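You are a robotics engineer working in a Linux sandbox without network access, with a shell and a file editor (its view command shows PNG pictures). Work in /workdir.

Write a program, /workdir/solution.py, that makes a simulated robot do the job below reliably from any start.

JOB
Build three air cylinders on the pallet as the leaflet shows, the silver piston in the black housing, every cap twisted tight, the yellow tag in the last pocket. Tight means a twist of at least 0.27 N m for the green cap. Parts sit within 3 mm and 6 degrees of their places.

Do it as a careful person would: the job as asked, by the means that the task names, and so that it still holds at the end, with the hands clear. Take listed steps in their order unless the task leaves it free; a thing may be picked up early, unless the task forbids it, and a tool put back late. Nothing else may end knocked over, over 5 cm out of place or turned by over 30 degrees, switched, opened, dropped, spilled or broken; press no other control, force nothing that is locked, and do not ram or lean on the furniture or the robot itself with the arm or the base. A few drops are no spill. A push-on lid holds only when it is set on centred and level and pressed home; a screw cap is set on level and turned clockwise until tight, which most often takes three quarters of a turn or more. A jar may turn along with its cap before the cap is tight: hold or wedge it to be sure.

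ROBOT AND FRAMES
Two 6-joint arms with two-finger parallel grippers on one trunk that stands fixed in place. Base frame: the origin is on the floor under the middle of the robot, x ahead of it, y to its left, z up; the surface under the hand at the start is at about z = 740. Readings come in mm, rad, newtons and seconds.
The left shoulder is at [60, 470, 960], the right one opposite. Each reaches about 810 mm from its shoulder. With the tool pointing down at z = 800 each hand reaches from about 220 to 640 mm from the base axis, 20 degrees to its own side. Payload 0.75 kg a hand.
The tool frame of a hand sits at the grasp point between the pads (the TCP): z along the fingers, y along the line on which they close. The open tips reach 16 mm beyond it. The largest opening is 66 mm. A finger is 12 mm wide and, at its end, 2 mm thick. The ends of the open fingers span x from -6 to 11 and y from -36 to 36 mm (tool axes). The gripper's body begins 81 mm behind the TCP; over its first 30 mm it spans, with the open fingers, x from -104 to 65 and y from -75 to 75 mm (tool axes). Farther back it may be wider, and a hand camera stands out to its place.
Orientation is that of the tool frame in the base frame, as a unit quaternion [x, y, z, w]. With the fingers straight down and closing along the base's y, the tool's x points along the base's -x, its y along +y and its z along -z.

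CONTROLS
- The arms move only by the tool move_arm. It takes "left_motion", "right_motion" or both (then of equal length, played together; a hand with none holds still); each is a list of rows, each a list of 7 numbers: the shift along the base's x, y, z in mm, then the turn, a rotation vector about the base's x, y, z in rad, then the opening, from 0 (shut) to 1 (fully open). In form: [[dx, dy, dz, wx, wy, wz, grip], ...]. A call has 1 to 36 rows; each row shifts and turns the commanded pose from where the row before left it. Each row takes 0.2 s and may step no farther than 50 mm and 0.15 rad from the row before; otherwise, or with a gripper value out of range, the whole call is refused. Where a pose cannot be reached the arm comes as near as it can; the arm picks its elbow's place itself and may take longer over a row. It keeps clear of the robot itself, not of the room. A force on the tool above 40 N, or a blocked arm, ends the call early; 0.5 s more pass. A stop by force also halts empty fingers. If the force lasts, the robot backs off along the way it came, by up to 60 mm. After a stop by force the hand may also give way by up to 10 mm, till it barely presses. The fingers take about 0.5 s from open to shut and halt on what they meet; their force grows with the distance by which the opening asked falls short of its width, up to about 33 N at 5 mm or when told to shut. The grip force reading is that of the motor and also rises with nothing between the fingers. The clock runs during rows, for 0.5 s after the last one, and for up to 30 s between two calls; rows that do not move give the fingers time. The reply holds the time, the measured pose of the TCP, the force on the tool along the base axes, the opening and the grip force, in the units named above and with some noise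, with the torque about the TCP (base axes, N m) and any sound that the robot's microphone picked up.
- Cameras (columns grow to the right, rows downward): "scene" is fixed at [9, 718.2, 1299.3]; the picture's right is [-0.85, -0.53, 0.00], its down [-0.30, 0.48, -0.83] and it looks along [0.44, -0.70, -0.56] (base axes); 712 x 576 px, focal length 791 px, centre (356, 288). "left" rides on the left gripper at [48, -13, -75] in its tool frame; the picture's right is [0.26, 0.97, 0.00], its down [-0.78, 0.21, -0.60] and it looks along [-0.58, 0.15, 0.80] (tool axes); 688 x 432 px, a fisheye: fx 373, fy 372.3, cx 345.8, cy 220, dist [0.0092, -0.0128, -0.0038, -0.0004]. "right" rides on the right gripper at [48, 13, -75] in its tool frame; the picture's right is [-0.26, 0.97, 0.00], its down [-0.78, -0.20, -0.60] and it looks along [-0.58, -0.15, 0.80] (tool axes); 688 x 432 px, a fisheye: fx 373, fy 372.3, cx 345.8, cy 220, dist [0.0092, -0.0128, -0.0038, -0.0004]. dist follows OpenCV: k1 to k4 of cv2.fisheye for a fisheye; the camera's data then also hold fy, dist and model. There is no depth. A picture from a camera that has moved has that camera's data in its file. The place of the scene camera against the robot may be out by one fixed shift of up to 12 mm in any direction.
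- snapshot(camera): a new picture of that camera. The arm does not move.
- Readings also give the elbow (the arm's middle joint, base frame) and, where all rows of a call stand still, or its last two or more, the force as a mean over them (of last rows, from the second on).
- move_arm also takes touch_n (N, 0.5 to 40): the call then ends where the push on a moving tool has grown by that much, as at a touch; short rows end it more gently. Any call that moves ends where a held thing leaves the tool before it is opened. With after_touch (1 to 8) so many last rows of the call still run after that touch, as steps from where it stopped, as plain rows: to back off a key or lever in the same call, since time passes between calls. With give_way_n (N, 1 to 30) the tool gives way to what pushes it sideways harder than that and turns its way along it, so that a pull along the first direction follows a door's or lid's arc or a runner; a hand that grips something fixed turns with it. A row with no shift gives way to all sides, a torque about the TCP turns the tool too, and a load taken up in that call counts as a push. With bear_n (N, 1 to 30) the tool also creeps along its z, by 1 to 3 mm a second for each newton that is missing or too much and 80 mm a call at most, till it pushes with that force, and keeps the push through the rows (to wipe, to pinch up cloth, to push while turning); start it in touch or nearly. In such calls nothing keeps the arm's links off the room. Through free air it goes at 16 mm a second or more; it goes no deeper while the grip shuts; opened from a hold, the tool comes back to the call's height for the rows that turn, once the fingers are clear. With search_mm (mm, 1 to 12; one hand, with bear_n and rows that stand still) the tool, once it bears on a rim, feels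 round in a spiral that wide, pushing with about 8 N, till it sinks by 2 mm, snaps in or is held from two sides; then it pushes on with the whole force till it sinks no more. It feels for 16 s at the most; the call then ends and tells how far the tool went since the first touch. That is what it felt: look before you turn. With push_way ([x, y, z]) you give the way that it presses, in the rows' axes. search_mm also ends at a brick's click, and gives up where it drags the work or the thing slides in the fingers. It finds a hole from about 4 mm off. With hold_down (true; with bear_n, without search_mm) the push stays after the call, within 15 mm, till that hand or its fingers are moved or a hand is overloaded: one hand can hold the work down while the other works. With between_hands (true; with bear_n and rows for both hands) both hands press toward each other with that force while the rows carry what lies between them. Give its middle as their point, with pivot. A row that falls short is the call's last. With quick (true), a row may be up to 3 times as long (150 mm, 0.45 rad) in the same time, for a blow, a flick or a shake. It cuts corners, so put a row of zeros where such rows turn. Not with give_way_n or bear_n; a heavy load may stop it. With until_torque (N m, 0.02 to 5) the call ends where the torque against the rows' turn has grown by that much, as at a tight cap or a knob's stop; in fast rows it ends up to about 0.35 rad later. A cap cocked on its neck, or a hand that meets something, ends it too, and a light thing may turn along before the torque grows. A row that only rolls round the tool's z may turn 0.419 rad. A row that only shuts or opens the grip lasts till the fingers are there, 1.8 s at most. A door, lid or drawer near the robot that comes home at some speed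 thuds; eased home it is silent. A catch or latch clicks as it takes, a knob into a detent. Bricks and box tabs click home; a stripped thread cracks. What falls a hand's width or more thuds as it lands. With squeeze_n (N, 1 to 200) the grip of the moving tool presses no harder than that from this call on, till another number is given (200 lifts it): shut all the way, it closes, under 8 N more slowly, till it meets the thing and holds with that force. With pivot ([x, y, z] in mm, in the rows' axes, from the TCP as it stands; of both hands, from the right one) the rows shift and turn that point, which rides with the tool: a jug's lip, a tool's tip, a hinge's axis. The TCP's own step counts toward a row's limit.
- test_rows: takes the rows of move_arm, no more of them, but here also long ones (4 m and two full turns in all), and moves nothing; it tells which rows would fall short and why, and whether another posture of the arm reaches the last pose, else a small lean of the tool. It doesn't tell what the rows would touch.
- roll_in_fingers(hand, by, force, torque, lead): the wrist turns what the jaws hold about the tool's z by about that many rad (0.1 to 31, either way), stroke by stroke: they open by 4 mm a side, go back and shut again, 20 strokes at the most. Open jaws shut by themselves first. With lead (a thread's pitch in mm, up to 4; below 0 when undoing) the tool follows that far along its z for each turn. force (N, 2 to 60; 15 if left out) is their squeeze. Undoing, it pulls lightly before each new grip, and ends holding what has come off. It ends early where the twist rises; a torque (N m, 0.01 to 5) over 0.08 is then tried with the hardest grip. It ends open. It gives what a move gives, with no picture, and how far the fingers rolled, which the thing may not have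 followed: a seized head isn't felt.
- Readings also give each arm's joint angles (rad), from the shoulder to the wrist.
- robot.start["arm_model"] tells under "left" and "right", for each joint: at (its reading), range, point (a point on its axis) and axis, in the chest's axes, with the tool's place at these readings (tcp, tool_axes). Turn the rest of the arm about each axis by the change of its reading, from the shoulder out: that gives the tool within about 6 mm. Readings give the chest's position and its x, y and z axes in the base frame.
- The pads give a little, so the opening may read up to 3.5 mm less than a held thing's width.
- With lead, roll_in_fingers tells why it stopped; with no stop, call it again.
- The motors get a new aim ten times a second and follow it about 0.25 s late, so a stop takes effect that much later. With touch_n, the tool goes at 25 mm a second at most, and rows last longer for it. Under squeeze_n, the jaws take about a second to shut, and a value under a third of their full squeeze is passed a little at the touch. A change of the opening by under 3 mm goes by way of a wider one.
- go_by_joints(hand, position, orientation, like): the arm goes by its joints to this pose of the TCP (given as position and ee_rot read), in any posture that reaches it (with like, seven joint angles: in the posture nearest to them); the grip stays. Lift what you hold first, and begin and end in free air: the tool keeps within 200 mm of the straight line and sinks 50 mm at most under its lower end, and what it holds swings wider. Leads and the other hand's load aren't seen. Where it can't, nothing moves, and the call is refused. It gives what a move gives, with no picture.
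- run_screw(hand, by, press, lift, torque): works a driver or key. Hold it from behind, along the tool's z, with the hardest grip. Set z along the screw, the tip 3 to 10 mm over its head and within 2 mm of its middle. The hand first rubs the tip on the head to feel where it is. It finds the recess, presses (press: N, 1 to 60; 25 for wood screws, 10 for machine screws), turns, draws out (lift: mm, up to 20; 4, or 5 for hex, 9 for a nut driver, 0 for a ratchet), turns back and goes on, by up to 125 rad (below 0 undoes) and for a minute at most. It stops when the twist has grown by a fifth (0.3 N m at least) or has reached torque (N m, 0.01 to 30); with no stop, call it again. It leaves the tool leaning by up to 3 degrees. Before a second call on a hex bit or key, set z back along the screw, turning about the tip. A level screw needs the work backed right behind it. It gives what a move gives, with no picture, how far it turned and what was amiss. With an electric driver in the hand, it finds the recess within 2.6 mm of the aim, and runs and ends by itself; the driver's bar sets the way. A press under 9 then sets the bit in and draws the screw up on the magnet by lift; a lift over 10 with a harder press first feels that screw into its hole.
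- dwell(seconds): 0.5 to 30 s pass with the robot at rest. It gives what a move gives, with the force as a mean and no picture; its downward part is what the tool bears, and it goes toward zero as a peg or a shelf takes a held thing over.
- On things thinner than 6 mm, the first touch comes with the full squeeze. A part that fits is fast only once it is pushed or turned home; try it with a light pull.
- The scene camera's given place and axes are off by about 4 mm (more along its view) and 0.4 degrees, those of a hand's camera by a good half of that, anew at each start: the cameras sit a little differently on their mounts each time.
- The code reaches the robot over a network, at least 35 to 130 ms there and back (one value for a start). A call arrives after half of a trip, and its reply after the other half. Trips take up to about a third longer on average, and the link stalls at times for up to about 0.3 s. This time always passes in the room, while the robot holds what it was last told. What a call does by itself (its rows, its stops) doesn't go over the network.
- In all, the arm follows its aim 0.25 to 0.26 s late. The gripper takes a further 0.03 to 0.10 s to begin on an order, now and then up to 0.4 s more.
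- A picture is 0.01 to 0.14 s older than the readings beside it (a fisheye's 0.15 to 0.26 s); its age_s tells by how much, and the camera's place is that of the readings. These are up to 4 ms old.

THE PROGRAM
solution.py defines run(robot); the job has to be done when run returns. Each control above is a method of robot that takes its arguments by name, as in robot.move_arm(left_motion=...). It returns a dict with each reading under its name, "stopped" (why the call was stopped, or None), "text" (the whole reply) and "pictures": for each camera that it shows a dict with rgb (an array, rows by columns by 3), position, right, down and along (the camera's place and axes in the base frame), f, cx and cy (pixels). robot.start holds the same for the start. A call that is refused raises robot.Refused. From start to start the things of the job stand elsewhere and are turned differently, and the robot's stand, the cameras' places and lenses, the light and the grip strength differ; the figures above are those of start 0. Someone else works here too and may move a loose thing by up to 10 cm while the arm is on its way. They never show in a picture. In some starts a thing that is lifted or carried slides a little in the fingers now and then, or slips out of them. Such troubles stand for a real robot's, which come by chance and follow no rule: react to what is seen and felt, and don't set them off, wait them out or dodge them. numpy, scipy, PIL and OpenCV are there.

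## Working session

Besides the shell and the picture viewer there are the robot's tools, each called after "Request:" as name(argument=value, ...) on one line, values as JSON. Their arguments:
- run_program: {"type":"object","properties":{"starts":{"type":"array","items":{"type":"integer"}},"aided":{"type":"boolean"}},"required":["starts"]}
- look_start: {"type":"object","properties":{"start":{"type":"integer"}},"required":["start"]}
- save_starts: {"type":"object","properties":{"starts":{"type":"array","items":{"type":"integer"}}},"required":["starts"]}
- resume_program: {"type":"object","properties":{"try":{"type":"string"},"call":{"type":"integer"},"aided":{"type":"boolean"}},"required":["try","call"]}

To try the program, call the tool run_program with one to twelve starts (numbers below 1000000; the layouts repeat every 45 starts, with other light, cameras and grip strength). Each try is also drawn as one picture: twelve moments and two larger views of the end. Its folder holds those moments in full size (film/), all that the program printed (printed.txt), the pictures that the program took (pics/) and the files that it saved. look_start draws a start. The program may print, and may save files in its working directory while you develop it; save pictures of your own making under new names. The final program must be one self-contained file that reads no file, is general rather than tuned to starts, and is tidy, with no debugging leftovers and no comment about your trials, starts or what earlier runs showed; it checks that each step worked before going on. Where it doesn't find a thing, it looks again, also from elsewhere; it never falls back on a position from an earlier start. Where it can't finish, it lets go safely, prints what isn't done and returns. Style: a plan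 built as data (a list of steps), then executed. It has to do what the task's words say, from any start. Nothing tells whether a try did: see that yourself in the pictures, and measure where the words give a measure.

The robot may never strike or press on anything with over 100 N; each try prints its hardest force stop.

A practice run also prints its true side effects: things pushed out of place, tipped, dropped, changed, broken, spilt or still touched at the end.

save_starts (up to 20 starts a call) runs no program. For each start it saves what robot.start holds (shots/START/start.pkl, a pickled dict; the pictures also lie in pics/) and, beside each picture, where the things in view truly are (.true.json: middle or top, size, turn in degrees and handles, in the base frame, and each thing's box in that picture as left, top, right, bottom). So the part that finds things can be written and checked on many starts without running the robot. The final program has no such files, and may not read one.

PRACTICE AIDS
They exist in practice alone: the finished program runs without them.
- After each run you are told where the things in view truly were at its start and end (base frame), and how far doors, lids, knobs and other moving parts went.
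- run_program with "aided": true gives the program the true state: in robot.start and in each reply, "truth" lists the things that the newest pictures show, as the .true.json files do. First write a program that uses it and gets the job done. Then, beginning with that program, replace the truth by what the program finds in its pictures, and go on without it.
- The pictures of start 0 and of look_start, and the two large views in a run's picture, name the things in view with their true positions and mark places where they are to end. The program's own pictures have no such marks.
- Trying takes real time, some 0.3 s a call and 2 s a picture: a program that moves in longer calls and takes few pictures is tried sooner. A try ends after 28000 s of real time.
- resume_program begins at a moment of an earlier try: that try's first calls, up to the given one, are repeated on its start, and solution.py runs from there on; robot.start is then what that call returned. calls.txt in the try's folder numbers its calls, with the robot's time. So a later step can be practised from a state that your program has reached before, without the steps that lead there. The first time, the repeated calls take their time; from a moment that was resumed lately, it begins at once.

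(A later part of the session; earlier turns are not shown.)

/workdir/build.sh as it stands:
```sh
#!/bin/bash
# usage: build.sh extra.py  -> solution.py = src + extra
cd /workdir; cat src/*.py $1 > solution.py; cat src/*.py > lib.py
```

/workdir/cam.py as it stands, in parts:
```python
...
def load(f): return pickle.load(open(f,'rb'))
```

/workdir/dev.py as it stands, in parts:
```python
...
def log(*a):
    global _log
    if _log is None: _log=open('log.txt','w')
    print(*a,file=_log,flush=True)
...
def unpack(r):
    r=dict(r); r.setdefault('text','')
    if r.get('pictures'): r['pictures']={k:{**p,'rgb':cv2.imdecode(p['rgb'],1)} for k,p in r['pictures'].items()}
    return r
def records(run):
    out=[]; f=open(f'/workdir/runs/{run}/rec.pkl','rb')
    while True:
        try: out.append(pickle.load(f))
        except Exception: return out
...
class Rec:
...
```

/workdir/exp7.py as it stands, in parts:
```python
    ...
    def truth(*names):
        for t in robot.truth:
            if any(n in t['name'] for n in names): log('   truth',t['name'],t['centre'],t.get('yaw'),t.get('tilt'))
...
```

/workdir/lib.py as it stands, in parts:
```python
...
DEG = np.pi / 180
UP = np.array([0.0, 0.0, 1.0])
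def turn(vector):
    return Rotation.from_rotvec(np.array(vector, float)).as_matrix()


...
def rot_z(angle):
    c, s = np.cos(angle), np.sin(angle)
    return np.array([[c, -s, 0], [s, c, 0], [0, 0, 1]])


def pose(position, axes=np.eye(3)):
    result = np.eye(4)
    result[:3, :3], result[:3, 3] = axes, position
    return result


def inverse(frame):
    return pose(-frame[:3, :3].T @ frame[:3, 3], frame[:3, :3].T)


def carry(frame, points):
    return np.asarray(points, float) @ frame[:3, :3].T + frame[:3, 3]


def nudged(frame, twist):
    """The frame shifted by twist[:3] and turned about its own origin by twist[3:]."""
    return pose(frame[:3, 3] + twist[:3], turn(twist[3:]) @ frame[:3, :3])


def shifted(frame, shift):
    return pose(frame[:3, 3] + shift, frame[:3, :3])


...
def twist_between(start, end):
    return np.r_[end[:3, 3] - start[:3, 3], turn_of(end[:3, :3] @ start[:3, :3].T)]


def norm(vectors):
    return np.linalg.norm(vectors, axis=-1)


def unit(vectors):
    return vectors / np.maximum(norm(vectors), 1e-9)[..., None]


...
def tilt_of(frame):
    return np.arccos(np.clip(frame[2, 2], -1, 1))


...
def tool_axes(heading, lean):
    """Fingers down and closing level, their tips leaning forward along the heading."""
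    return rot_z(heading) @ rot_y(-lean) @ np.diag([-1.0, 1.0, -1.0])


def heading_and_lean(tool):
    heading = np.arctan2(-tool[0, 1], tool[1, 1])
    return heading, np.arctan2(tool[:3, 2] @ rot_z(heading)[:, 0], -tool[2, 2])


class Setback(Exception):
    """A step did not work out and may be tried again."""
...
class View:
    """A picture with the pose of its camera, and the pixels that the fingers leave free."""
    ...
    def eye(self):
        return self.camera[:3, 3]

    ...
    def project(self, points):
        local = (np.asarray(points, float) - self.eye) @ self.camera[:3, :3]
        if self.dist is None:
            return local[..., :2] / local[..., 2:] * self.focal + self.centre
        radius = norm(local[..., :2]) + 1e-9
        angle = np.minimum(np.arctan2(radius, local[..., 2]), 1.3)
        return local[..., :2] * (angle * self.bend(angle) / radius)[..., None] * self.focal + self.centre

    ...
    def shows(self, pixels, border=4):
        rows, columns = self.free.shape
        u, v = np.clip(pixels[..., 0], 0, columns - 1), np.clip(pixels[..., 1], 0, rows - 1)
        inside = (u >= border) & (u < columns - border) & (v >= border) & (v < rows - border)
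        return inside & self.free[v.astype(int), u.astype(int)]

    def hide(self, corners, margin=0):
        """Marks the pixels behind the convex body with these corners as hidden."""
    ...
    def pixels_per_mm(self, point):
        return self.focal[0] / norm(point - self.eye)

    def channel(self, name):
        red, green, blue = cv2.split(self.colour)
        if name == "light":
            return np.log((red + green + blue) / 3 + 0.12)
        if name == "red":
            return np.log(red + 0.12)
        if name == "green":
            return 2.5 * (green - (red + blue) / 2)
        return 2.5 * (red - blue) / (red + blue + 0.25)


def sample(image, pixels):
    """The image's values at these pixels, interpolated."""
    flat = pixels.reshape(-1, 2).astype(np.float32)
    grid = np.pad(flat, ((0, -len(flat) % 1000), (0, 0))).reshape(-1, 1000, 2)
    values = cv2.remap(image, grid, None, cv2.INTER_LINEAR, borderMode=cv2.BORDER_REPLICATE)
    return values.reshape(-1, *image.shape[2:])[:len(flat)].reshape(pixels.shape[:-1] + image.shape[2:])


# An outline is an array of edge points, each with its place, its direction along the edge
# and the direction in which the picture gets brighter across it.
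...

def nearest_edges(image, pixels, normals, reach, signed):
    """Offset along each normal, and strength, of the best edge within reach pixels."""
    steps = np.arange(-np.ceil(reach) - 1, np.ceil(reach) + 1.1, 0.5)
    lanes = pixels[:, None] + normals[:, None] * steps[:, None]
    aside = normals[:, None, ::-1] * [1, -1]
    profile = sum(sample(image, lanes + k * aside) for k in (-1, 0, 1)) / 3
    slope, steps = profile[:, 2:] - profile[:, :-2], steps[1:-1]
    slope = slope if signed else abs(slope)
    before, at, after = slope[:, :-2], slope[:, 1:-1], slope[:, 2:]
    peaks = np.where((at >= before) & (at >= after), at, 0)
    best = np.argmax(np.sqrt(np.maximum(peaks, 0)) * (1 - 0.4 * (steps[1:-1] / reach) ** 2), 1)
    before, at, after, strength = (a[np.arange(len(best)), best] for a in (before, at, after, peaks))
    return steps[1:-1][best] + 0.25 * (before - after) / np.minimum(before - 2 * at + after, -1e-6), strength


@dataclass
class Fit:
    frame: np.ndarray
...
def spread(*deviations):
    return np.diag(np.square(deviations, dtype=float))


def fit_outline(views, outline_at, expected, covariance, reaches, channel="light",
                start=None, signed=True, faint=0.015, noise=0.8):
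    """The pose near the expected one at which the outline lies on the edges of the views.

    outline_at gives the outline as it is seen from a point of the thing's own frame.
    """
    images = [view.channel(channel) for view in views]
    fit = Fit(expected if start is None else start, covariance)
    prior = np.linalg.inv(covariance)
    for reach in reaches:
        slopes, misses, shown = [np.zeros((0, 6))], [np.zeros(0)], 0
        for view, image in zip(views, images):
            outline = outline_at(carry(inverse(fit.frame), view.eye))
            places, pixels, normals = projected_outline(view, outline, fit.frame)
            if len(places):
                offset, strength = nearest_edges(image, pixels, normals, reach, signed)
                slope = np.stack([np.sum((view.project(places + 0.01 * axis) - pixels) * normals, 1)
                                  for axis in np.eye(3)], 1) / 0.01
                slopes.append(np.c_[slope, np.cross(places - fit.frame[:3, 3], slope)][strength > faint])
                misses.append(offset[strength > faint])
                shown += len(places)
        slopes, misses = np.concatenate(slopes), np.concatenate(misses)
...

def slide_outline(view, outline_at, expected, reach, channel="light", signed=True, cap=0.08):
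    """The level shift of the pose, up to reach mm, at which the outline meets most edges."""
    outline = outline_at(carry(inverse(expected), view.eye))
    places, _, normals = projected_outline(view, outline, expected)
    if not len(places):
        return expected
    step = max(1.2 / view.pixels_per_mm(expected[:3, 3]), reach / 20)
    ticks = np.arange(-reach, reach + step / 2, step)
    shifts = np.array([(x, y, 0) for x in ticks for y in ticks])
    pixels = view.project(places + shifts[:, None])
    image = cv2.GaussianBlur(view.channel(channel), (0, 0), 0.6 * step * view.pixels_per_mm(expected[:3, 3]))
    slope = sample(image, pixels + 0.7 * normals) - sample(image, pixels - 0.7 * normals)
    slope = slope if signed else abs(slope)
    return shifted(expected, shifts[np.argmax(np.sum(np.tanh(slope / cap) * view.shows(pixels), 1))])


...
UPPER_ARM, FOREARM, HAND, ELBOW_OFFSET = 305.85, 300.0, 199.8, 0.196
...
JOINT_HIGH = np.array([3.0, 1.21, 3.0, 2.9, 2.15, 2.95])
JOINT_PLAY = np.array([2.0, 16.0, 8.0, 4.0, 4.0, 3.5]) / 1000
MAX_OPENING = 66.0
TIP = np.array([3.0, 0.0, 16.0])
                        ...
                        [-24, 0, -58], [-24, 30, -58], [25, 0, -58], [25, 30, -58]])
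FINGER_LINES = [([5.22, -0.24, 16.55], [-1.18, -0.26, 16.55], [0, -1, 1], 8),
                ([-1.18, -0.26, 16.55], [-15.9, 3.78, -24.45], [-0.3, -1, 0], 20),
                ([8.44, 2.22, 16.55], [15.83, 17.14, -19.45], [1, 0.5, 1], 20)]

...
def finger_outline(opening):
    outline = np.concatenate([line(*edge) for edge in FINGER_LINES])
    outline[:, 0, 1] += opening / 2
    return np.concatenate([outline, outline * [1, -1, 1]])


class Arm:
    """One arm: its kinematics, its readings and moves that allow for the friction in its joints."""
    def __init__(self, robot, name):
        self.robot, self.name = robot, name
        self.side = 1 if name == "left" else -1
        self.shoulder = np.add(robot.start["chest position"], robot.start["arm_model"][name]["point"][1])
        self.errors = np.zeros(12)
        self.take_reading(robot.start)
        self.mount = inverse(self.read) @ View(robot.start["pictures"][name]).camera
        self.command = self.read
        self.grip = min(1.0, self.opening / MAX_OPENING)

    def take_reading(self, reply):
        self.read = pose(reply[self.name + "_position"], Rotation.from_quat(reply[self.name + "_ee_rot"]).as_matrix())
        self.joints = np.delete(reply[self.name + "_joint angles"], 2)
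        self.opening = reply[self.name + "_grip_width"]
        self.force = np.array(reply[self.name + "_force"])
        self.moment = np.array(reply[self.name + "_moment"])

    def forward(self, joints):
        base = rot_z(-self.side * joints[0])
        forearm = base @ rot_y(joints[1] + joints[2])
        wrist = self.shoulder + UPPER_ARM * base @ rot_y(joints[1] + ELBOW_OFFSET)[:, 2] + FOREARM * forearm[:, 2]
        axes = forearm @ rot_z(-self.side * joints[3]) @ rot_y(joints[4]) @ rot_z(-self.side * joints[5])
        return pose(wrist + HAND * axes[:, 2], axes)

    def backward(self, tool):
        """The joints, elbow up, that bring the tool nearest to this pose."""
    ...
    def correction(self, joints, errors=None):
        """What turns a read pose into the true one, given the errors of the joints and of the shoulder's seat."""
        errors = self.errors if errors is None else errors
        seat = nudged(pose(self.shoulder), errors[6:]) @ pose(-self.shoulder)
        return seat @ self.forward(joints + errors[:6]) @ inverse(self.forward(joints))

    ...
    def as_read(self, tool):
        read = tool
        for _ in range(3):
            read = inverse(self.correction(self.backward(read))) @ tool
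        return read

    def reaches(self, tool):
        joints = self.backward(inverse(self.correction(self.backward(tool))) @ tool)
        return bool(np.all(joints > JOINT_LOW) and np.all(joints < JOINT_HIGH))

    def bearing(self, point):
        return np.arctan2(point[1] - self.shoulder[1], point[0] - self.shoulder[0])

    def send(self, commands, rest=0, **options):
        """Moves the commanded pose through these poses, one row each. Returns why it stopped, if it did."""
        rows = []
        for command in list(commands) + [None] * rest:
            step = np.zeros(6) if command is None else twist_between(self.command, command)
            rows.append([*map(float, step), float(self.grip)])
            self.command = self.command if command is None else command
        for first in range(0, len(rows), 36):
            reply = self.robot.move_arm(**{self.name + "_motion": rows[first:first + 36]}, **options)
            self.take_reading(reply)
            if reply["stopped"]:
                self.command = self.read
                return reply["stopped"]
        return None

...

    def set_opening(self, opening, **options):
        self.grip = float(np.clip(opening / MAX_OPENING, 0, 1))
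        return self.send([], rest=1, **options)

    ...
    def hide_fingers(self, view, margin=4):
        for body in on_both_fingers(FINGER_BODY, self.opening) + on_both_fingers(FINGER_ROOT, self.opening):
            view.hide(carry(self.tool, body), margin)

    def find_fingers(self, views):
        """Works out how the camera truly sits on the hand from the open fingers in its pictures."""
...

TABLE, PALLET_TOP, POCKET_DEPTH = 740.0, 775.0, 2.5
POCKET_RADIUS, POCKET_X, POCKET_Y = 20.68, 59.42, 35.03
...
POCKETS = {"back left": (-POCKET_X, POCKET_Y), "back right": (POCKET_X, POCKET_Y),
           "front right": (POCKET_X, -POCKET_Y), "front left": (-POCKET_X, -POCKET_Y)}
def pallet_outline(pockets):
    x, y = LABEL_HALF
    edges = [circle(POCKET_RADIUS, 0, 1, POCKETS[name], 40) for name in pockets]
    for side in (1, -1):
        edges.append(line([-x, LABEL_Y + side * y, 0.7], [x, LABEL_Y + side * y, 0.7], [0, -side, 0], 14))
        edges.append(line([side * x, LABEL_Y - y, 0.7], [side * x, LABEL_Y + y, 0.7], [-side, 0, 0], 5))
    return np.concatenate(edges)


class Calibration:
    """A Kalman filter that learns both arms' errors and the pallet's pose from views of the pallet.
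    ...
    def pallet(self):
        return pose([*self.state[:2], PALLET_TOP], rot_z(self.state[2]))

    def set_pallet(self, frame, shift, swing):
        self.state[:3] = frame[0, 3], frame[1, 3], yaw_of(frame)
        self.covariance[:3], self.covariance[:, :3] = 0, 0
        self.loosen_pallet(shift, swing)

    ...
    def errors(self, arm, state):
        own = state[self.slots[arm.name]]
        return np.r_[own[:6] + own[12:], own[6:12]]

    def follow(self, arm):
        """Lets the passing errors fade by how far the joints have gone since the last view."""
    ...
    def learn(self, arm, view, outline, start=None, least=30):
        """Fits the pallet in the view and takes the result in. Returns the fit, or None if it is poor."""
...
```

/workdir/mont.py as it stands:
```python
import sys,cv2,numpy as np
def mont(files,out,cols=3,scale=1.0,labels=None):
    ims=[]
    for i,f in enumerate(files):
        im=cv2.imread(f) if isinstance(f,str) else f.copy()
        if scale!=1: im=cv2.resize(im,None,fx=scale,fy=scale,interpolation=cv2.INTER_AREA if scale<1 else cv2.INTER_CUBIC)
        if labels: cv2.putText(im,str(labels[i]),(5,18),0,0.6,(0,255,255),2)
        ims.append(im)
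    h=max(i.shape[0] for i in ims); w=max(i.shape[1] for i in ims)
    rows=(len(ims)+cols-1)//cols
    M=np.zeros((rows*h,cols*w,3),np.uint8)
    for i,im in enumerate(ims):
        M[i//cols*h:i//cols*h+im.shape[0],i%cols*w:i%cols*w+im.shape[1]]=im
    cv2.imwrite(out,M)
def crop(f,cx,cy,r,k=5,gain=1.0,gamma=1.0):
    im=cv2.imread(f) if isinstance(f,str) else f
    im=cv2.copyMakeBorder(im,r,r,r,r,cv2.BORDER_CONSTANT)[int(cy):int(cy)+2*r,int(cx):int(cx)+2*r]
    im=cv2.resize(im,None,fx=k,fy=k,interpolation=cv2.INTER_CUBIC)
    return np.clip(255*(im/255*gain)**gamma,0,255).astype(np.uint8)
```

View /workdir/v/a.png

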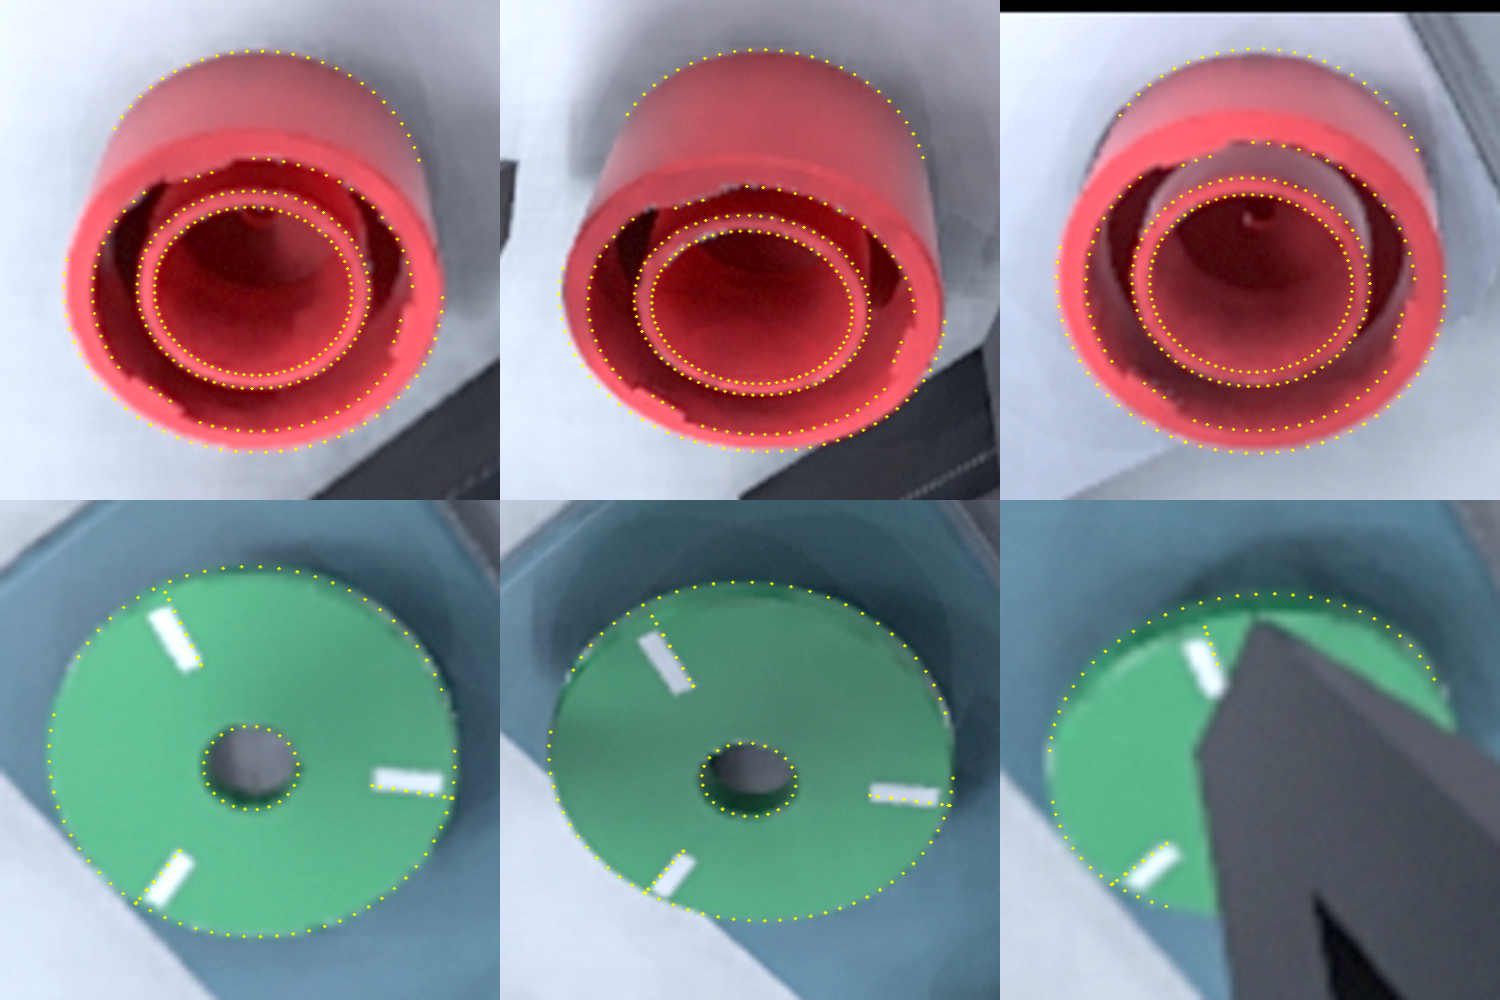

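```bash
cd /workdir && cat > an16.py <<'E'
from lib import *
import dev,sys,pickle
from scipy.optimize import least_squares
def f(v): return ' '.join('%6.1f'%x for x in v)
for run in ['008_start11','008_start56','008_start0']:
    D=pickle.load(open(f'runs/{run}/D.pkl','rb'))
    class Rb: start=dev.unpack(dev.records(run)[0][2])
    for k,name in enumerate(('left','right')):
        a=Arm(Rb,name); app=[t for t in D if t[0][0]=='app']
        def res(p,sag=True):
            out=[]
            for t in app:
                c=a.forward(t[1]); r=norm((c[:3,3]-a.shoulder)[:2]); s=t[0][4]*np.array([1,1,-1,1,-1,1])
                play=np.array([1,1.7+0.025*r,6.3,3.7,4.5,2])
                q=a.backward(pose(c[:3,3]+p[:3],c[:3,:3]@turn(p[3:6]/1000)))
                out.append((q-t[2][k])*1000-play*s+sag*np.array([0,p[6]*r/500,p[7],0,0,0]))
            return np.array(out)
        for sag in(0,1):
            s=least_squares(lambda p:np.r_[res(p,sag).ravel(),p[6:]*0.01],np.zeros(8)); print(run,name,f(s.x),'| sd',f(res(s.x,sag).std(0)))
        print('   first',f(a.force),f(a.joints*100))
E
python3 an16.py
```

```text
008_start11 left   -1.9    0.8   -4.3   11.2    7.9   -1.2    0.0    0.0 | sd    2.8    8.6    4.6    2.4    6.4    3.5
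008_start11 left    1.1   -0.6    6.3   11.1  -17.0   -1.0   22.9    8.3 | sd    2.8    2.3    4.1    2.4    3.8    3.5
   first    0.3    0.6   -0.6   59.3    5.2  166.5    0.2  144.0   59.0
008_start11 right   -3.1   -1.8   -2.1  -17.1   10.7    1.4    0.0    0.0 | sd    2.6    9.3    5.8    2.7    5.8    3.0
008_start11 right    0.8    0.0    8.4  -16.9  -15.8    1.2   19.5   13.6 | sd    2.6    2.9    5.5    2.7    4.2    3.0
   first   -0.5   -0.9    0.6   91.8   34.2  113.6    0.0  167.9   91.3
008_start56 left   -1.7    1.1   -3.2   10.0    8.0    2.1    0.0    0.0 | sd    2.3    8.5    5.4    2.3    6.4    3.7
008_start56 left    2.4   -0.8    6.5    9.8  -17.3    2.3   16.2   15.2 | sd    2.3    3.0    4.6    2.3    5.2    3.8
   first   -1.0   -0.8   -0.6   68.4    2.4  163.2    0.2  150.1   68.1
008_start56 right   -2.0   -1.5   -1.5  -14.4   12.9    0.1    0.0    0.0 | sd    2.9    8.0    4.0    2.8    5.4    3.6
008_start56 right    1.2   -0.1    7.8  -14.3   -9.9   -0.1   17.9   10.6 | sd    2.9    2.8    3.7    2.8    3.7    3.6
   first   -0.3   -0.6    0.2   91.1   30.4  132.1    0.0  153.4   90.6
008_start0 left   -2.7    1.4   -5.4    5.2   10.5   -0.3    0.0    0.0 | sd    1.8    8.0    4.7    1.7    5.7    2.7
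008_start0 left    0.2    0.1    4.2    5.1  -12.2   -0.3   20.4    8.2 | sd    1.8    3.3    4.2    1.7    2.9    2.7
   first   -0.3    0.0    0.3   54.3  -21.3  176.5   -0.2  160.4   53.9
008_start0 right   -2.6   -0.7    0.4  -20.2   12.0    0.2    0.0    0.0 | sd    2.3    8.4    5.0    2.9    6.2    3.9
008_start0 right    0.2    0.6   10.2  -20.0  -11.2   -0.0   20.9    8.0 | sd    2.3    2.9    4.8    2.9    4.2    3.9
   first    0.3    0.4    0.1  110.1   54.3   99.7    0.0  161.8  109.6
```

```bash
cd /workdir && cat > an17.py <<'E'
from lib import *
import json,glob
from mont import *; from truth import truth
T=truth(0); ims=[]; lab=[]
print([(t['name'],t['centre'],t['size'],t['tilt']) for t in T if 'piston' in t['name'] or 'spring' in t['name'] or 'tag' in t['name']])
for f in sorted(glob.glob('runs/004_start0/pics/*left.png')):
    j=json.load(open(f[:-4]+'.json')); j['rgb']=cv2.imread(f)[...,::-1]; v=View(j)
    for t in T:
        if t['name'][-6:] in('piston','spring'):
            d=norm(np.array(t['centre'])-v.eye); px=v.project(t['centre'])
            if d<150 and v.shows(px,25): r=int(22*373/d); ims.append(crop(f,*px,r,150/r,1.2,0.7)); lab.append(f[-12:-9]+' '+t['name'][:9]+' %d'%d)
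print(len(ims),j.keys(),j['right']); mont(ims[:25],'v/a.png',5,1,lab)
E
python3 an17.py
```

```text
[('black piston', [398.0, -125.0, 744.0], [19.0, 19.0, 21.0], 124), ('bronze spring', [274.0, -1.0, 748.0], [15.0, 15.0, 17.0], 0), ('silver piston', [364.0, -82.0, 764.0], [15.0, 15.0, 21.0], 0), ('bronze spring', [276.0, 161.0, 748.0], [15.0, 15.0, 17.0], 0), ('black piston', [245.0, 205.0, 750.0], [19.0, 19.0, 21.0], 0), ('bronze spring', [334.0, 22.0, 748.0], [15.0, 15.0, 17.0], 0), ('yellow data tag', [235.0, 280.0, 749.0], [40.0, 40.0, 18.0], 0), ('piston holder', [310.0, -60.0, 750.0], [50.0, 300.0, 21.0], 0)]
4 dict_keys(['position', 'right', 'down', 'along', 'f', 'cx', 'cy', 'fy', 'dist', 'model', 'age_s', 'rgb']) [0.2602, 0.9654, 0.016]
```

View /workdir/v/a.png

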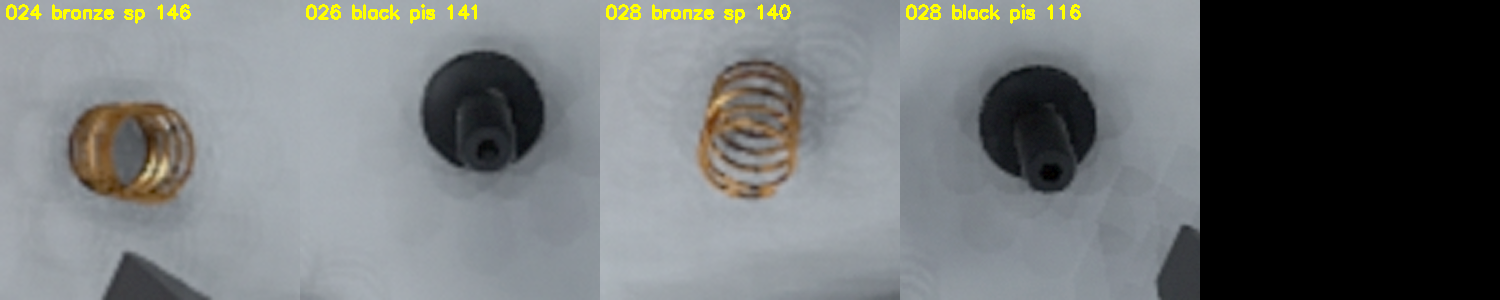

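```bash
cd /workdir && cp -r src src_old1 && python3 - <<'E'
import re
s=open('src/b_view.py').read()
i=s.index("    def channel(self, name):"); j=s.index("def sample(")
s=s[:i].rstrip()+"\n\n\n"+s[j:]
i=s.index("# An outline is an array"); j=s.index("@dataclass\nclass Fit")
s=s[:i]+'''# An outline is an array of edge points. Each has its place, its direction along the edge, a direction
# across the edge and the change of colour that way, which is zero where it may be any.

ANY, LIGHT = np.zeros(3), unit(np.ones(3))
RED, GREEN = unit(np.array([1, -0.5, -0.5])), unit(np.array([-0.5, 1, -0.5]))
YELLOW, BRONZE = unit(np.array([0.5, 0.5, -1])), unit(np.array([1, 0, -1.0]))


def circle(radius, height, change, centre=(0, 0), count=48):
    """A level circle, with this change of colour from its inside to its outside."""
    angle = np.linspace(0, 2 * np.pi, count, endpoint=False)
    outward = np.stack([np.cos(angle), np.sin(angle), 0 * angle], 1)
    return np.stack([radius * outward + [*centre, height], np.cross(UP, outward), outward,
                     np.tile(change, (count, 1))], 1)


def line(start, end, across, change, count):
    start, end = np.array(start, float), np.array(end, float)
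    places = start + np.linspace(0.1, 0.9, count)[:, None] * (end - start)
    return np.stack([places, *(np.tile(row, (count, 1)) for row in (unit(end - start), across, change))], 1)


def drum(eye, radius, low, high, change, count=48):
    """The silhouette of an upright cylinder as it is seen from the eye."""
    pieces = []
    for height, way in ((low, -1), (high, 1)):
        rim = circle(radius, height, change, count=count)
        wall_shows = rim[:, 2] @ eye > radius
        rim[:, 2, 2] = way
        pieces.append(rim[wall_shows != (way * (eye[2] - height) > 0)])
    if norm(eye[:2]) > 1.5 * radius:
        for side in (1, -1):
            outward = rot_z(np.arctan2(eye[1], eye[0]) + side * np.arccos(radius / norm(eye[:2])))[:, 0]
            pieces.append(line(radius * outward + low * UP, radius * outward + high * UP, outward, change,
                               int(1 + (high - low) * count / radius / 12)))
    return np.concatenate(pieces)


def crosses(eye, outline, radius, low, high):
    """Which of the outline's lines of sight run through this upright cylinder, before or behind their point."""
    rays = outline[:, 0] - eye
    ends = np.sort((np.array([low, high]) - eye[2]) / (rays[:, 2:] + 1e-9), 1)
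    nearest = np.clip(-(rays[:, :2] @ eye[:2]) / (norm(rays[:, :2]) ** 2 + 1e-9), ends[:, 0], ends[:, 1])
    return norm(eye[:2] + nearest[:, None] * rays[:, :2]) < radius


def projected_outline(view, outline, frame):
    """Places, pixels, pixel normals and changes of colour of the outline's points that the view shows."""
    places = carry(frame, outline[:, 0])
    pixels = view.project(places)
    along = view.project(places + 0.1 * outline[:, 1] @ frame[:3, :3].T) - pixels
    across = view.project(places + 0.1 * outline[:, 2] @ frame[:3, :3].T) - pixels
    normals = unit(along[:, ::-1] * [1, -1])
    normals *= np.sign(np.sum(normals * across, 1))[:, None]
    shown = view.shows(pixels)
    return places[shown], pixels[shown], normals[shown], outline[shown, 3]


def edge_strength(slope, changes):
    return np.where(changes.any(-1), np.sum(slope * changes, -1), norm(slope))


def nearest_edges(view, pixels, normals, changes, reach):
    """Offset along each normal, and contrast, of the best edge within reach pixels."""
    steps = np.arange(-np.ceil(reach) - 1, np.ceil(reach) + 1.1, 0.5)
    lanes = pixels[:, None] + normals[:, None] * steps[:, None]
    aside = normals[:, None, ::-1] * [1, -1]
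    profile = sum(sample(view.colour, lanes + k * aside) for k in (-1, 0, 1)) / 3
    slope = edge_strength(profile[:, 2:] - profile[:, :-2], changes[:, None])
    before, at, after, steps = slope[:, :-2], slope[:, 1:-1], slope[:, 2:], steps[2:-2]
    peaks = np.where((at >= before) & (at >= after), at, 0) / (norm(profile[:, 2:-2]) + 0.2)
    peaks *= view.shows(lanes[:, 2:-2], 1)
    best = np.argmax(np.sqrt(np.maximum(peaks, 0)) * (1 - 0.4 * (steps / reach) ** 2), 1)
    before, at, after, contrast = (a[np.arange(len(best)), best] for a in (before, at, after, peaks))
    return steps[best] + 0.25 * (before - after) / np.minimum(before - 2 * at + after, -1e-6), contrast


'''+s[j:]
s=s.replace('''def fit_outline(views, outline_at, expected, covariance, reaches, channel="light",
                start=None, signed=True, faint=0.015, noise=0.8):''','''def fit_outline(views, outline_at, expected, covariance, reaches, start=None, faint=0.015, noise=0.8):''')
s=s.replace("    images = [view.channel(channel) for view in views]\n","")
s=s.replace("for view, image in zip(views, images):","for view in views:")
s=s.replace("places, pixels, normals = projected_outline(view, outline, fit.frame)","places, pixels, normals, changes = projected_outline(view, outline, fit.frame)")
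s=s.replace("nearest_edges(image, pixels, normals, reach, signed)","nearest_edges(view, pixels, normals, changes, reach)")
i=s.index("def slide_outline")
s=s[:i]+'''def slide_outline(view, outline_at, expected, reach, enough=0.06):
    """The level shift of the pose, up to reach mm, at which the outline meets most edges."""
    places, _, normals, changes = projected_outline(view, outline_at(carry(inverse(expected), view.eye)), expected)
    if not len(places):
        return expected
    scale = view.pixels_per_mm(expected[:3, 3])
    step = max(1.2 / scale, reach / 16)
    ticks = np.arange(-reach, reach + step / 2, step)
    shifts = np.array([(x, y, 0) for x in ticks for y in ticks])
    pixels = view.project(places + shifts[:, None])
    image = cv2.GaussianBlur(view.colour, (0, 0), 0.6 * step * scale)
    inside, outside = sample(image, pixels - 0.7 * normals), sample(image, pixels + 0.7 * normals)
    contrast = edge_strength(outside - inside, changes) / (norm(inside + outside) / 2 + 0.2)
    return shifted(expected, shifts[np.argmax(np.sum(np.tanh(contrast / enough) * view.shows(pixels), 1))])


'''
open('src/b_view.py','w').write(s)

s=open('src/c_arm.py').read()
s=s.replace("JOINT_PLAY = np.array([2.0, 16.0, 8.0, 4.0, 4.0, 3.5]) / 1000\n",'''SHOULDER, WRIST = 1, [3, 4]
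# How far each joint trails its command and sags under it, in all postures and for each mm of reach.
PLAY, PLAY_PER_MM = np.array([1.0, 1.7, 6.3, 3.7, 4.5, 2.0]) / 1000, np.array([0, 2.5e-5, 0, 0, 0, 0])
SAG, SAG_PER_MM = np.array([0, 0, 0.010, 0, 0, 0]), np.array([0, 4e-5, 0, 0, 0, 0])
# A dying shake that frees the wrist's joints and leaves them near their command.
SHAKE = np.outer([-30, 20, -14, 9, -5, 0], [0, 0, 0, 0.65, 1, 0]) / 1000
''')
s=s.replace('''FINGER_LINES = [([5.22, -0.24, 16.55], [-1.18, -0.26, 16.55], [0, -1, 1], 8),
                ([-1.18, -0.26, 16.55], [-15.9, 3.78, -24.45], [-0.3, -1, 0], 20),
                ([8.44, 2.22, 16.55], [15.83, 17.14, -19.45], [1, 0.5, 1], 20)]''','''FINGER_LINES = [([5.22, -0.24, 16.55], [-1.18, -0.26, 16.55], [0, -1, 1], LIGHT, 8),
                ([-1.18, -0.26, 16.55], [-15.9, 3.78, -24.45], [-0.3, -1, 0], LIGHT, 20),
                ([8.44, 2.22, 16.55], [15.83, 17.14, -19.45], [1, 0.5, 1], LIGHT, 20)]''')
s=s.replace("    return np.concatenate([outline, outline * [1, -1, 1]])","    mirrored = outline.copy()\n    mirrored[:, :3, 1] *= -1\n    return np.concatenate([outline, mirrored])")
s=s.replace("        self.command = self.read\n        self.grip","        self.command = self.aim(self.backward(self.read))\n        self.grip")
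i=s.index("    def send(self"); j=s.index("    def set_opening")
s=s[:i]+'''    def aim(self, joints, way=0.0):
        """The command that brings the arm to these joints, each coming this way (-1 to 1)."""
        reach = norm((self.forward(joints)[:3, 3] - self.shoulder)[:2])
        return self.forward(joints + (PLAY + PLAY_PER_MM * reach) * way - SAG - SAG_PER_MM * reach)

    def send(self, commands, rest=0, **options):
        """Moves the commanded pose through these poses. Returns why it stopped, if it did."""
        rows = []
        for command in commands:
            for passed in stretch(self.command, command, 48.0):
                rows.append([*map(float, twist_between(self.command, passed)), self.grip])
                self.command = passed
        rows += [[0.0] * 6 + [self.grip]] * rest
        for first in range(0, len(rows), 36):
            reply = self.robot.move_arm(**{self.name + "_motion": rows[first:first + 36]}, **options)
            self.take_reading(reply)
            if reply["stopped"]:
                self.command = self.aim(self.backward(self.read))
                return reply["stopped"]
        return None

    def course(self, path):
        """Commands that lead the joints along the path, first taking up their play wherever they turn round."""
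        commands, joints, way = [], self.backward(self.read), None
        for wanted in path:
            before, way = way, np.clip((wanted - joints) / (0.004 if way is None else 0.002), -1, 1)
            if before is None or abs(way - before)[SHOULDER] > 1:
                commands.append(self.aim(joints, way))
            commands.append(self.aim(wanted, way))
            joints = wanted
        return commands

    def drive(self, commands, joints, rest=0, trust=0.6):
        """Sends commands that should end at these joints, and learns from where they really end."""
        stopped = self.send(commands, rest)
        if stopped:
            raise Setback(f"the {self.name} arm was stopped: {stopped}")
        self.command = nudged(self.command, trust * twist_between(self.forward(joints), self.read))

    def joints_along(self, tools, step):
        corners = [self.read] + [self.as_read(tool) for tool in tools]
        return [self.backward(passed) for start, end in zip(corners, corners[1:])
                for passed in stretch(start, end, step)]

    def move(self, *tools, step=40.0, rest=0, trust=0.6):
        """Goes along straight lines by these true poses, and eases into the last."""
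        path = self.joints_along(tools, step)
        before = path[-2] if len(path) > 1 else self.backward(self.read)
        if abs(path[-1] - before).max() > 0.03:
            path.insert(-1, 0.3 * before + 0.7 * path[-1])
        self.drive(self.course(path), path[-1], rest, trust)

    def place_of(self, joints, point):
        return carry(self.correction(joints) @ self.forward(joints), point)

    def solve(self, point, target, free):
        """The joints that bring this point of the tool to the target when only the free ones move."""
        joints = self.backward(self.read)
        for _ in range(3):
            place = self.place_of(joints, point)
            slopes = np.stack([self.place_of(joints + 1e-4 * axis, point) - place for axis in np.eye(6)[free]], 1)
            joints[free] += 1e-4 * np.linalg.lstsq(slopes, target - place, rcond=None)[0]
        return joints

    def hover(self, tool, height):
        """The pose from which the shoulder alone brings the tool down by about this height."""
        joints = self.backward(tool)
        joints[SHOULDER] -= height / norm((tool[:3, 3] - self.shoulder)[:2])
        return self.forward(joints)

    def line_up(self, point, target, tolerance, tries=7):
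        """Sets the wrist so that the shoulder alone will bring this point of the tool down on the target."""
        for _ in range(tries):
            joints = self.backward(self.read)
            change = (self.solve(point, target, [SHOULDER, *WRIST]) - joints) * (SHAKE[0] != 0)
            astray = abs(change) * HAND > tolerance
            if not astray.any():
                return True
            joints += change * astray
            self.drive([self.aim(joints + shake * astray) for shake in SHAKE], joints, trust=0.5)
        return False

    def sink(self, point, height, step=4.0):
        """The joints along which the shoulder alone brings this point of the tool to that height."""
        start, end = self.backward(self.read), self.backward(self.read)
        place = self.place_of(start, point)
        for _ in range(3):
            end[SHOULDER] += (self.place_of(end, point)[2] - height) / norm((place - self.shoulder)[:2])
        return list(np.linspace(start, end, int(np.ceil(abs(place[2] - height) / step)) + 1)[1:])

'''+s[j:]
open('src/c_arm.py','w').write(s)

s=open('src/a_geometry.py').read()
s=s.replace('''def norm(vectors):''','''def stretch(start, end, step, swing=0.14):
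    """Poses along the straight line from start to end, at most step mm and swing rad apart."""
    twist = twist_between(start, end)
    count = int(max(1, np.ceil(norm(twist[:3]) / step), np.ceil(norm(twist[3:]) / swing)))
    return [nudged(start, twist * k / count) for k in range(1, count + 1)]


def norm(vectors):''')
open('src/a_geometry.py','w').write(s)
s=open('src/d_pallet.py').read()
s=s.replace("740.0, 775.0, 2.5","740.0, 775.0, 4.0").replace("circle(POCKET_RADIUS, 0, 1,","circle(POCKET_RADIUS, 0, LIGHT,").replace("[0, -side, 0], 14)","[0, -side, 0], LIGHT, 14)").replace("[-side, 0, 0], 5)","[-side, 0, 0], LIGHT, 5)")
open('src/d_pallet.py','w').write(s)
E
cat > src/e_parts.py <<'E'
# ---------------------------------------------------------------------------- the parts
# A part's frame has its origin in the middle of its foot and its z along its axis.

RADIUS, HOUSING_HEIGHT, TUBE_HEIGHT, CAP_HEIGHT, CAP_PLATE = 19.9, 25.0, 23.0, 8.0, 3.6
THIRD = 120 * DEG


def thrice(outline):
    """The outline and its copies at each third of a turn."""
    copies = [outline.copy() for _ in range(3)]
    for k, copy in enumerate(copies):
        copy[:, :3] = copy[:, :3] @ rot_z(k * THIRD).T
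    return np.concatenate(copies)


def housing_outline(eye, bore, shine, contrast):
    """The silhouette, the rim's inner edge and the tube's top; the ledges are left out by the fit."""
    return np.concatenate([drum(eye, RADIUS, 0, HOUSING_HEIGHT, contrast, 60), circle(16.9, HOUSING_HEIGHT, shine),
                           circle(bore + 1.85, TUBE_HEIGHT, -shine, count=36),
                           circle(bore, TUBE_HEIGHT, shine, count=36)])


def cap_outline(eye):
    return np.concatenate([drum(eye, RADIUS - 0.1, CAP_HEIGHT - CAP_PLATE, CAP_HEIGHT, -GREEN, 72)])


def piston_outline(eye, radius, change):
    head, rod = drum(eye, radius, 0, 3, change, 40), drum(eye, 3.6, 3, 21, change, 16)
    return np.concatenate([head[~crosses(eye, head, 4.1, 3, 21)], rod[~crosses(eye, rod, radius + 0.5, 0, 3)]])


E
cat > exp.py <<'E'
import sys; sys.path.insert(0,'/workdir')
import dev; from dev import log
REPLAY=None
red=lambda eye: housing_outline(eye,10.5,np.array([1.,0,0]),-RED)
def run(robot):
    robot=dev.Rec(robot,REPLAY); L,R=Arm(robot,'left'),Arm(robot,'right'); cal=Calibration([L,R])
    T={}
    for t in robot.start['truth']: T.setdefault(t['name'],[]).append(t)
    pal=T['assembly pallet'][0]; cal.set_pallet(pose(pal['centre'],rot_z(pal['yaw']*DEG)),1,0.01)
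    free=list(POCKETS)
    def at(arm,p,lean,dh=0):
        return pose(np.array(p,float)-tool_axes(arm.bearing(p)+dh*DEG,lean*DEG)@TIP,tool_axes(arm.bearing(p)+dh*DEG,lean*DEG))
    def look(arm,learn=True):
        cal.follow(arm); v=arm.look(); arm.hide_fingers(v)
        if learn:
            f=cal.learn(arm,v,pallet_outline(free)); log(robot.n,'look',arm.name,f and (f.matched,f.shown),cal.state[:3],arm.errors[:6]/DEG,arm.errors[6:9])
        return v
    def state(arm,what=''): log(robot.n,what,arm.name,'tip',carry(arm.tool,TIP),'hl',np.array(heading_and_lean(arm.tool))/DEG,'w',arm.opening,robot.last[arm.name+'_finger_force'],'F',arm.force,'M',arm.moment,robot.last['stopped'])
    def go(arm,*t,**k):
        arm.move(*t,**k); e=twist_between(t[-1],arm.tool); log(robot.n,'go',e[:3],e[3:]/DEG)
    def truth(*names):
        for t in robot.truth:
            if any(n in t['name'] for n in names) and (abs(t['centre'][2]-790)<25 or 'pallet' in t['name']): log('   truth',t['name'],t['centre'],t.get('yaw'),t.get('tilt'),t['foot_top_z'])
    for a in(L,R): go(a,at(a,[280,330*a.side,980],0),rest=1)
    c=cal.pallet[:3,3]
    for a in(R,L):
        vs=[a.look()]; go(a,at(a,c+[-40,30*a.side,130],10),rest=1); vs.append(a.look()); log(a.find_fingers(vs),a.mount[:3,3])
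        look(a)
        for d,l,dh in(([-60,10*a.side,80],15,35*a.side),([-20,50*a.side,70],5,-30*a.side)):
            go(a,at(a,c+d,l,dh),rest=1); look(a)
        if a is R: go(a,at(a,[380,-260,900],10))
    def up(arm): return shifted(arm.tool,[0,0,max(0,880-arm.tool[2,3])])
    def lower(arm,point,z,**k):
        path=arm.sink(point,z); arm.drive(arm.course(path),path[-1],**k)
    def pick(arm,p,lean,opening,dh=0,fit=None,**k):
        t=at(arm,p,lean,dh); arm.grip=opening/66
        go(arm,up(arm),shifted(t,[0,0,100]),shifted(t,[0,0,35]),rest=1); v=look(arm)
        if fit: p=fit(v); t=at(arm,p,lean,dh)
        go(arm,arm.hover(t,12)); n=robot.n; ok=arm.line_up(TIP,np.array(p,float),0.7); log('line up',ok,robot.n-n)
        lower(arm,TIP,p[2]); log('pick error',carry(arm.tool,TIP)-p); look(arm,False)
        arm.set_opening(0,**k); state(arm,'shut'); g=arm.tool
        go(arm,shifted(arm.tool,[0,0,15]),shifted(t,[0,0,70]),step=15,rest=1); state(arm,'lifted'); look(arm,False)
        return g
    def insert(arm,held,goal,depth,lean,dh=0,refit=None,press=3):
        # goal: pose of the part's foot at first contact
        def tool(): 
            ax=tool_axes(arm.bearing(goal[:3,3])+dh*DEG,lean*DEG); z=ax@held[:3,2]; ax=turn(np.cross(z,UP))@ax
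            return pose(goal[:3,3]-ax@held[:3,3],ax)
        go(arm,shifted(tool(),[0,0,60]),shifted(tool(),[0,0,25]),rest=1); v=look(arm,False)
        if refit: held,goal=refit(v,held,goal)
        go(arm,arm.hover(tool(),6),step=8); n=robot.n; ok=arm.line_up(held[:3,3],goal[:3,3],0.4); log('line up',ok,robot.n-n)
        look(arm,False)
        path=arm.sink(held[:3,3],goal[2,3]-1.5); 
        last=arm.forward(path[-1]); path+=[arm.backward(x) for x in stretch(last,shifted(last,[0,0,1.5-depth-press]),3)]
        arm.send(arm.course(path)); state(arm,'down'); log('foot',carry(arm.tool,held[:3,3])-goal[:3,3]); look(arm,False); look(R,False)
        return held,goal
    def release(arm,opening):
        arm.set_opening(opening); state(arm,'open'); go(arm,shifted(arm.tool,[0,0,35]),step=10,rest=1); v=look(arm,False); look(R,False); return v
    def show(what,f): log(what,f.frame[:3,3],'tilt %.1f'%(tilt_of(f.frame)/DEG),f.matched,f.shown)
    pk=lambda: carry(cal.pallet,[*POCKETS['back left'],0]); log('pocket',pk())
    H=pose([*T['red housing'][0]['centre'][:2],740])
    g=pick(L,[*H[:2,3],753],10,60); 
    go(R,at(R,pk()+[-12,-72,25],55,10),rest=1)
    def refit(outline,target=None):
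        def f(v,held,goal):
            a=fit_outline([v],outline,L.tool@held,spread(1.5,1.5,0.7,.02,.02,.001),(8,5,3,2.5)); show('held',a); log(' moved',a.frame[:3,3]-(L.tool@held)[:3,3])
            if target is None:
                v.hide(carry(a.frame,np.r_[circle(21,0,ANY,count=8)[:,0],circle(21,25,ANY,count=8)[:,0]]),3); h=inverse(L.tool)@a.frame
                log(cal.learn(L,v,pallet_outline(free))); return h,pose(pk())
            return inverse(L.tool)@a.frame,goal
        return f
    insert(L,inverse(g)@H,pose(pk()),4,10,refit=refit(red)); truth('red'); v=release(L,55); truth('red','pallet'); free.remove('back left')
    def housing(v):
        f=fit_outline([v],red,pose(pk()-[0,0,4]),spread(1,1,.3,.002,.002,.001),(6,4,3,2.5)); show('housing',f); return f.frame
    H=housing(v)
    P=pose([*T['black piston'][1]['centre'][:2],740]); log(P[:3,3])
    go(R,at(R,pk()+[-40,-172,75],45,10))
    g=pick(L,[*P[:2,3],755],25,28); go(R,at(R,pk()+[-12,-72,25],55,10),rest=1)
    insert(L,inverse(g)@P,shifted(H,[0,0,23]),11,25,refit=refit(lambda e:piston_outline(e,9.5,LIGHT),1),press=0); truth('piston','red'); v=release(L,16); truth('piston','red'); H=housing(v)
    P=pose([*T['bronze spring'][0]['centre'][:2],740]); log(P[:3,3])
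    g=pick(L,[*P[:2,3],752],10,32)
    insert(L,inverse(g)@P,shifted(H,[0,0,23]),7,10,press=0); truth('spring','piston','red'); v=release(L,22); truth('spring','piston','red'); H=housing(v)
E
./build.sh exp.py; cd /tmp && python3 -c "
import sys; sys.path.insert(0,'/workdir')
from lib import *
import dev
class Rb: start=dev.unpack(dev.records('007_start11')[0][2])
a=Arm(Rb,'left')
for p,l in(([525,-48,755],25),([541,112,752],10),([465,70,800],25)):
    print(a.reaches(pose(p,tool_axes(a.bearing(p),l*DEG))))
print([ (t['name'],t['centre']) for t in Rb.start['truth']])
"
```

```text
False
True
True
[('assembly pallet', [430.0, 10.0, 757.0]), ('red housing', [329.0, -8.0, 752.0]), ('black piston', [387.0, -200.0, 750.0]), ('bronze spring', [541.0, 112.0, 748.0]), ('black housing', [229.0, -65.0, 752.0]), ('silver piston', [456.0, -130.0, 764.0]), ('bronze spring', [562.0, -35.0, 748.0]), ('silver housing', [265.0, 58.0, 752.0]), ('black piston', [525.0, -48.0, 750.0]), ('bronze spring', [306.0, 112.0, 748.0]), ('yellow data tag', [253.0, 171.0, 749.0]), ('green cap', [329.0, 176.0, 765.0]), ('green cap', [401.0, 181.0, 765.0]), ('green cap', [473.0, 187.0, 765.0]), ('cap holder', [401.0, 181.0, 752.0]), ('red t-shirt', [483.0, 368.0, 764.0])]
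```

```bash
cd /workdir && python3 - <<'E'
s=open('exp.py').read()
s=s.replace("look(arm,False); look(R,False)\n        return held","look(arm,False); look(L if arm is R else R,False)\n        return held").replace("v=look(arm,False); look(R,False); return v","v=look(arm,False); look(L if arm is R else R,False); return v")
s=s.replace("def refit(outline,target=None):","def refit(outline,target=None,L=L):")
i=s.index("    go(R,at(R,pk()+[-40,-172,75],45,10))"); j=s.index("    P=pose([*T['bronze spring']")
s=s[:i]+'''    go(L,up(L),at(L,pk()+[-80,150,95],20)); go(R,at(R,pk()+[-12,-102,95],35,10))
    g=pick(R,[*P[:2,3],755],27,28); go(R,up(R))
    insert(R,inverse(g)@P,shifted(H,[0,0,23]),11,27,refit=refit(lambda e:piston_outline(e,9.5,LIGHT),1,R),press=0); truth('piston','red'); v=release(R,16); truth('piston','red'); H=housing(v)
    go(R,at(R,pk()+[-52,-132,95],35,10))
'''+s[j:]
open('exp.py','w').write(s)
E
./build.sh exp.py
```

```text
(no output)
```

Request:
run_program(starts=[11], aided=true)

```text
start 11: the program ran to its end; ended at 121 s after 98 calls; force stops 0; side effects: none; picture: runs/010_start11/film.png
truly, at the start (base frame, mm): assembly pallet middle [430.0, 10.0, 757.0], turned -90.0 degrees; red housing middle [329.0, -8.0, 752.0], turned 13.0 degrees; black piston middle [387.0, -200.0, 750.0], turned 124.0 degrees; bronze spring middle [541.0, 112.0, 748.0], turned 105.0 degrees; black housing middle [229.0, -65.0, 752.0], turned -88.0 degrees; silver piston middle [456.0, -130.0, 764.0], turned 48.0 degrees; bronze spring middle [562.0, -35.0, 748.0], turned 103.0 degrees; silver housing middle [265.0, 58.0, 752.0], turned -74.0 degrees; black piston middle [525.0, -48.0, 750.0], turned -96.0 degrees; bronze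 spring middle [306.0, 112.0, 748.0], turned 174.0 degrees; yellow data tag middle [253.0, 171.0, 749.0], turned -92.0 degrees; green cap middle [329.0, 176.0, 765.0], turned -86.0 degrees; green cap middle [401.0, 181.0, 765.0], turned -86.0 degrees; green cap middle [473.0, 187.0, 765.0], turned -86.0 degrees; cap holder middle [401.0, 181.0, 752.0], turned -86.0 degrees; red t-shirt middle [483.0, 368.0, 764.0]
truly, at the end (base frame, mm): assembly pallet middle [430.0, 10.0, 757.0], turned -90.0 degrees; red housing middle [466.0, 70.0, 783.0], turned 28.0 degrees; black piston middle [387.0, -200.0, 750.0], turned 124.0 degrees; bronze spring middle [468.0, 72.0, 786.0], turned 95.0 degrees; black housing middle [229.0, -65.0, 752.0], turned -88.0 degrees; silver piston middle [456.0, -130.0, 764.0], turned 48.0 degrees; bronze spring middle [562.0, -35.0, 748.0], turned 103.0 degrees; silver housing middle [265.0, 58.0, 752.0], turned -74.0 degrees; black piston middle [466.0, 71.0, 784.0], turned -93.0 degrees; bronze spring middle [306.0, 112.0, 748.0], turned 174.0 degrees; yellow data tag middle [253.0, 171.0, 749.0], turned -92.0 degrees; green cap middle [329.0, 176.0, 765.0], turned -86.0 degrees; green cap middle [401.0, 181.0, 765.0], turned -86.0 degrees; green cap middle [473.0, 187.0, 765.0], turned -86.0 degrees; piston holder middle [406.0, -139.0, 750.0], turned -92.0 degrees; cap holder middle [401.0, 181.0, 752.0], turned -86.0 degrees
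```

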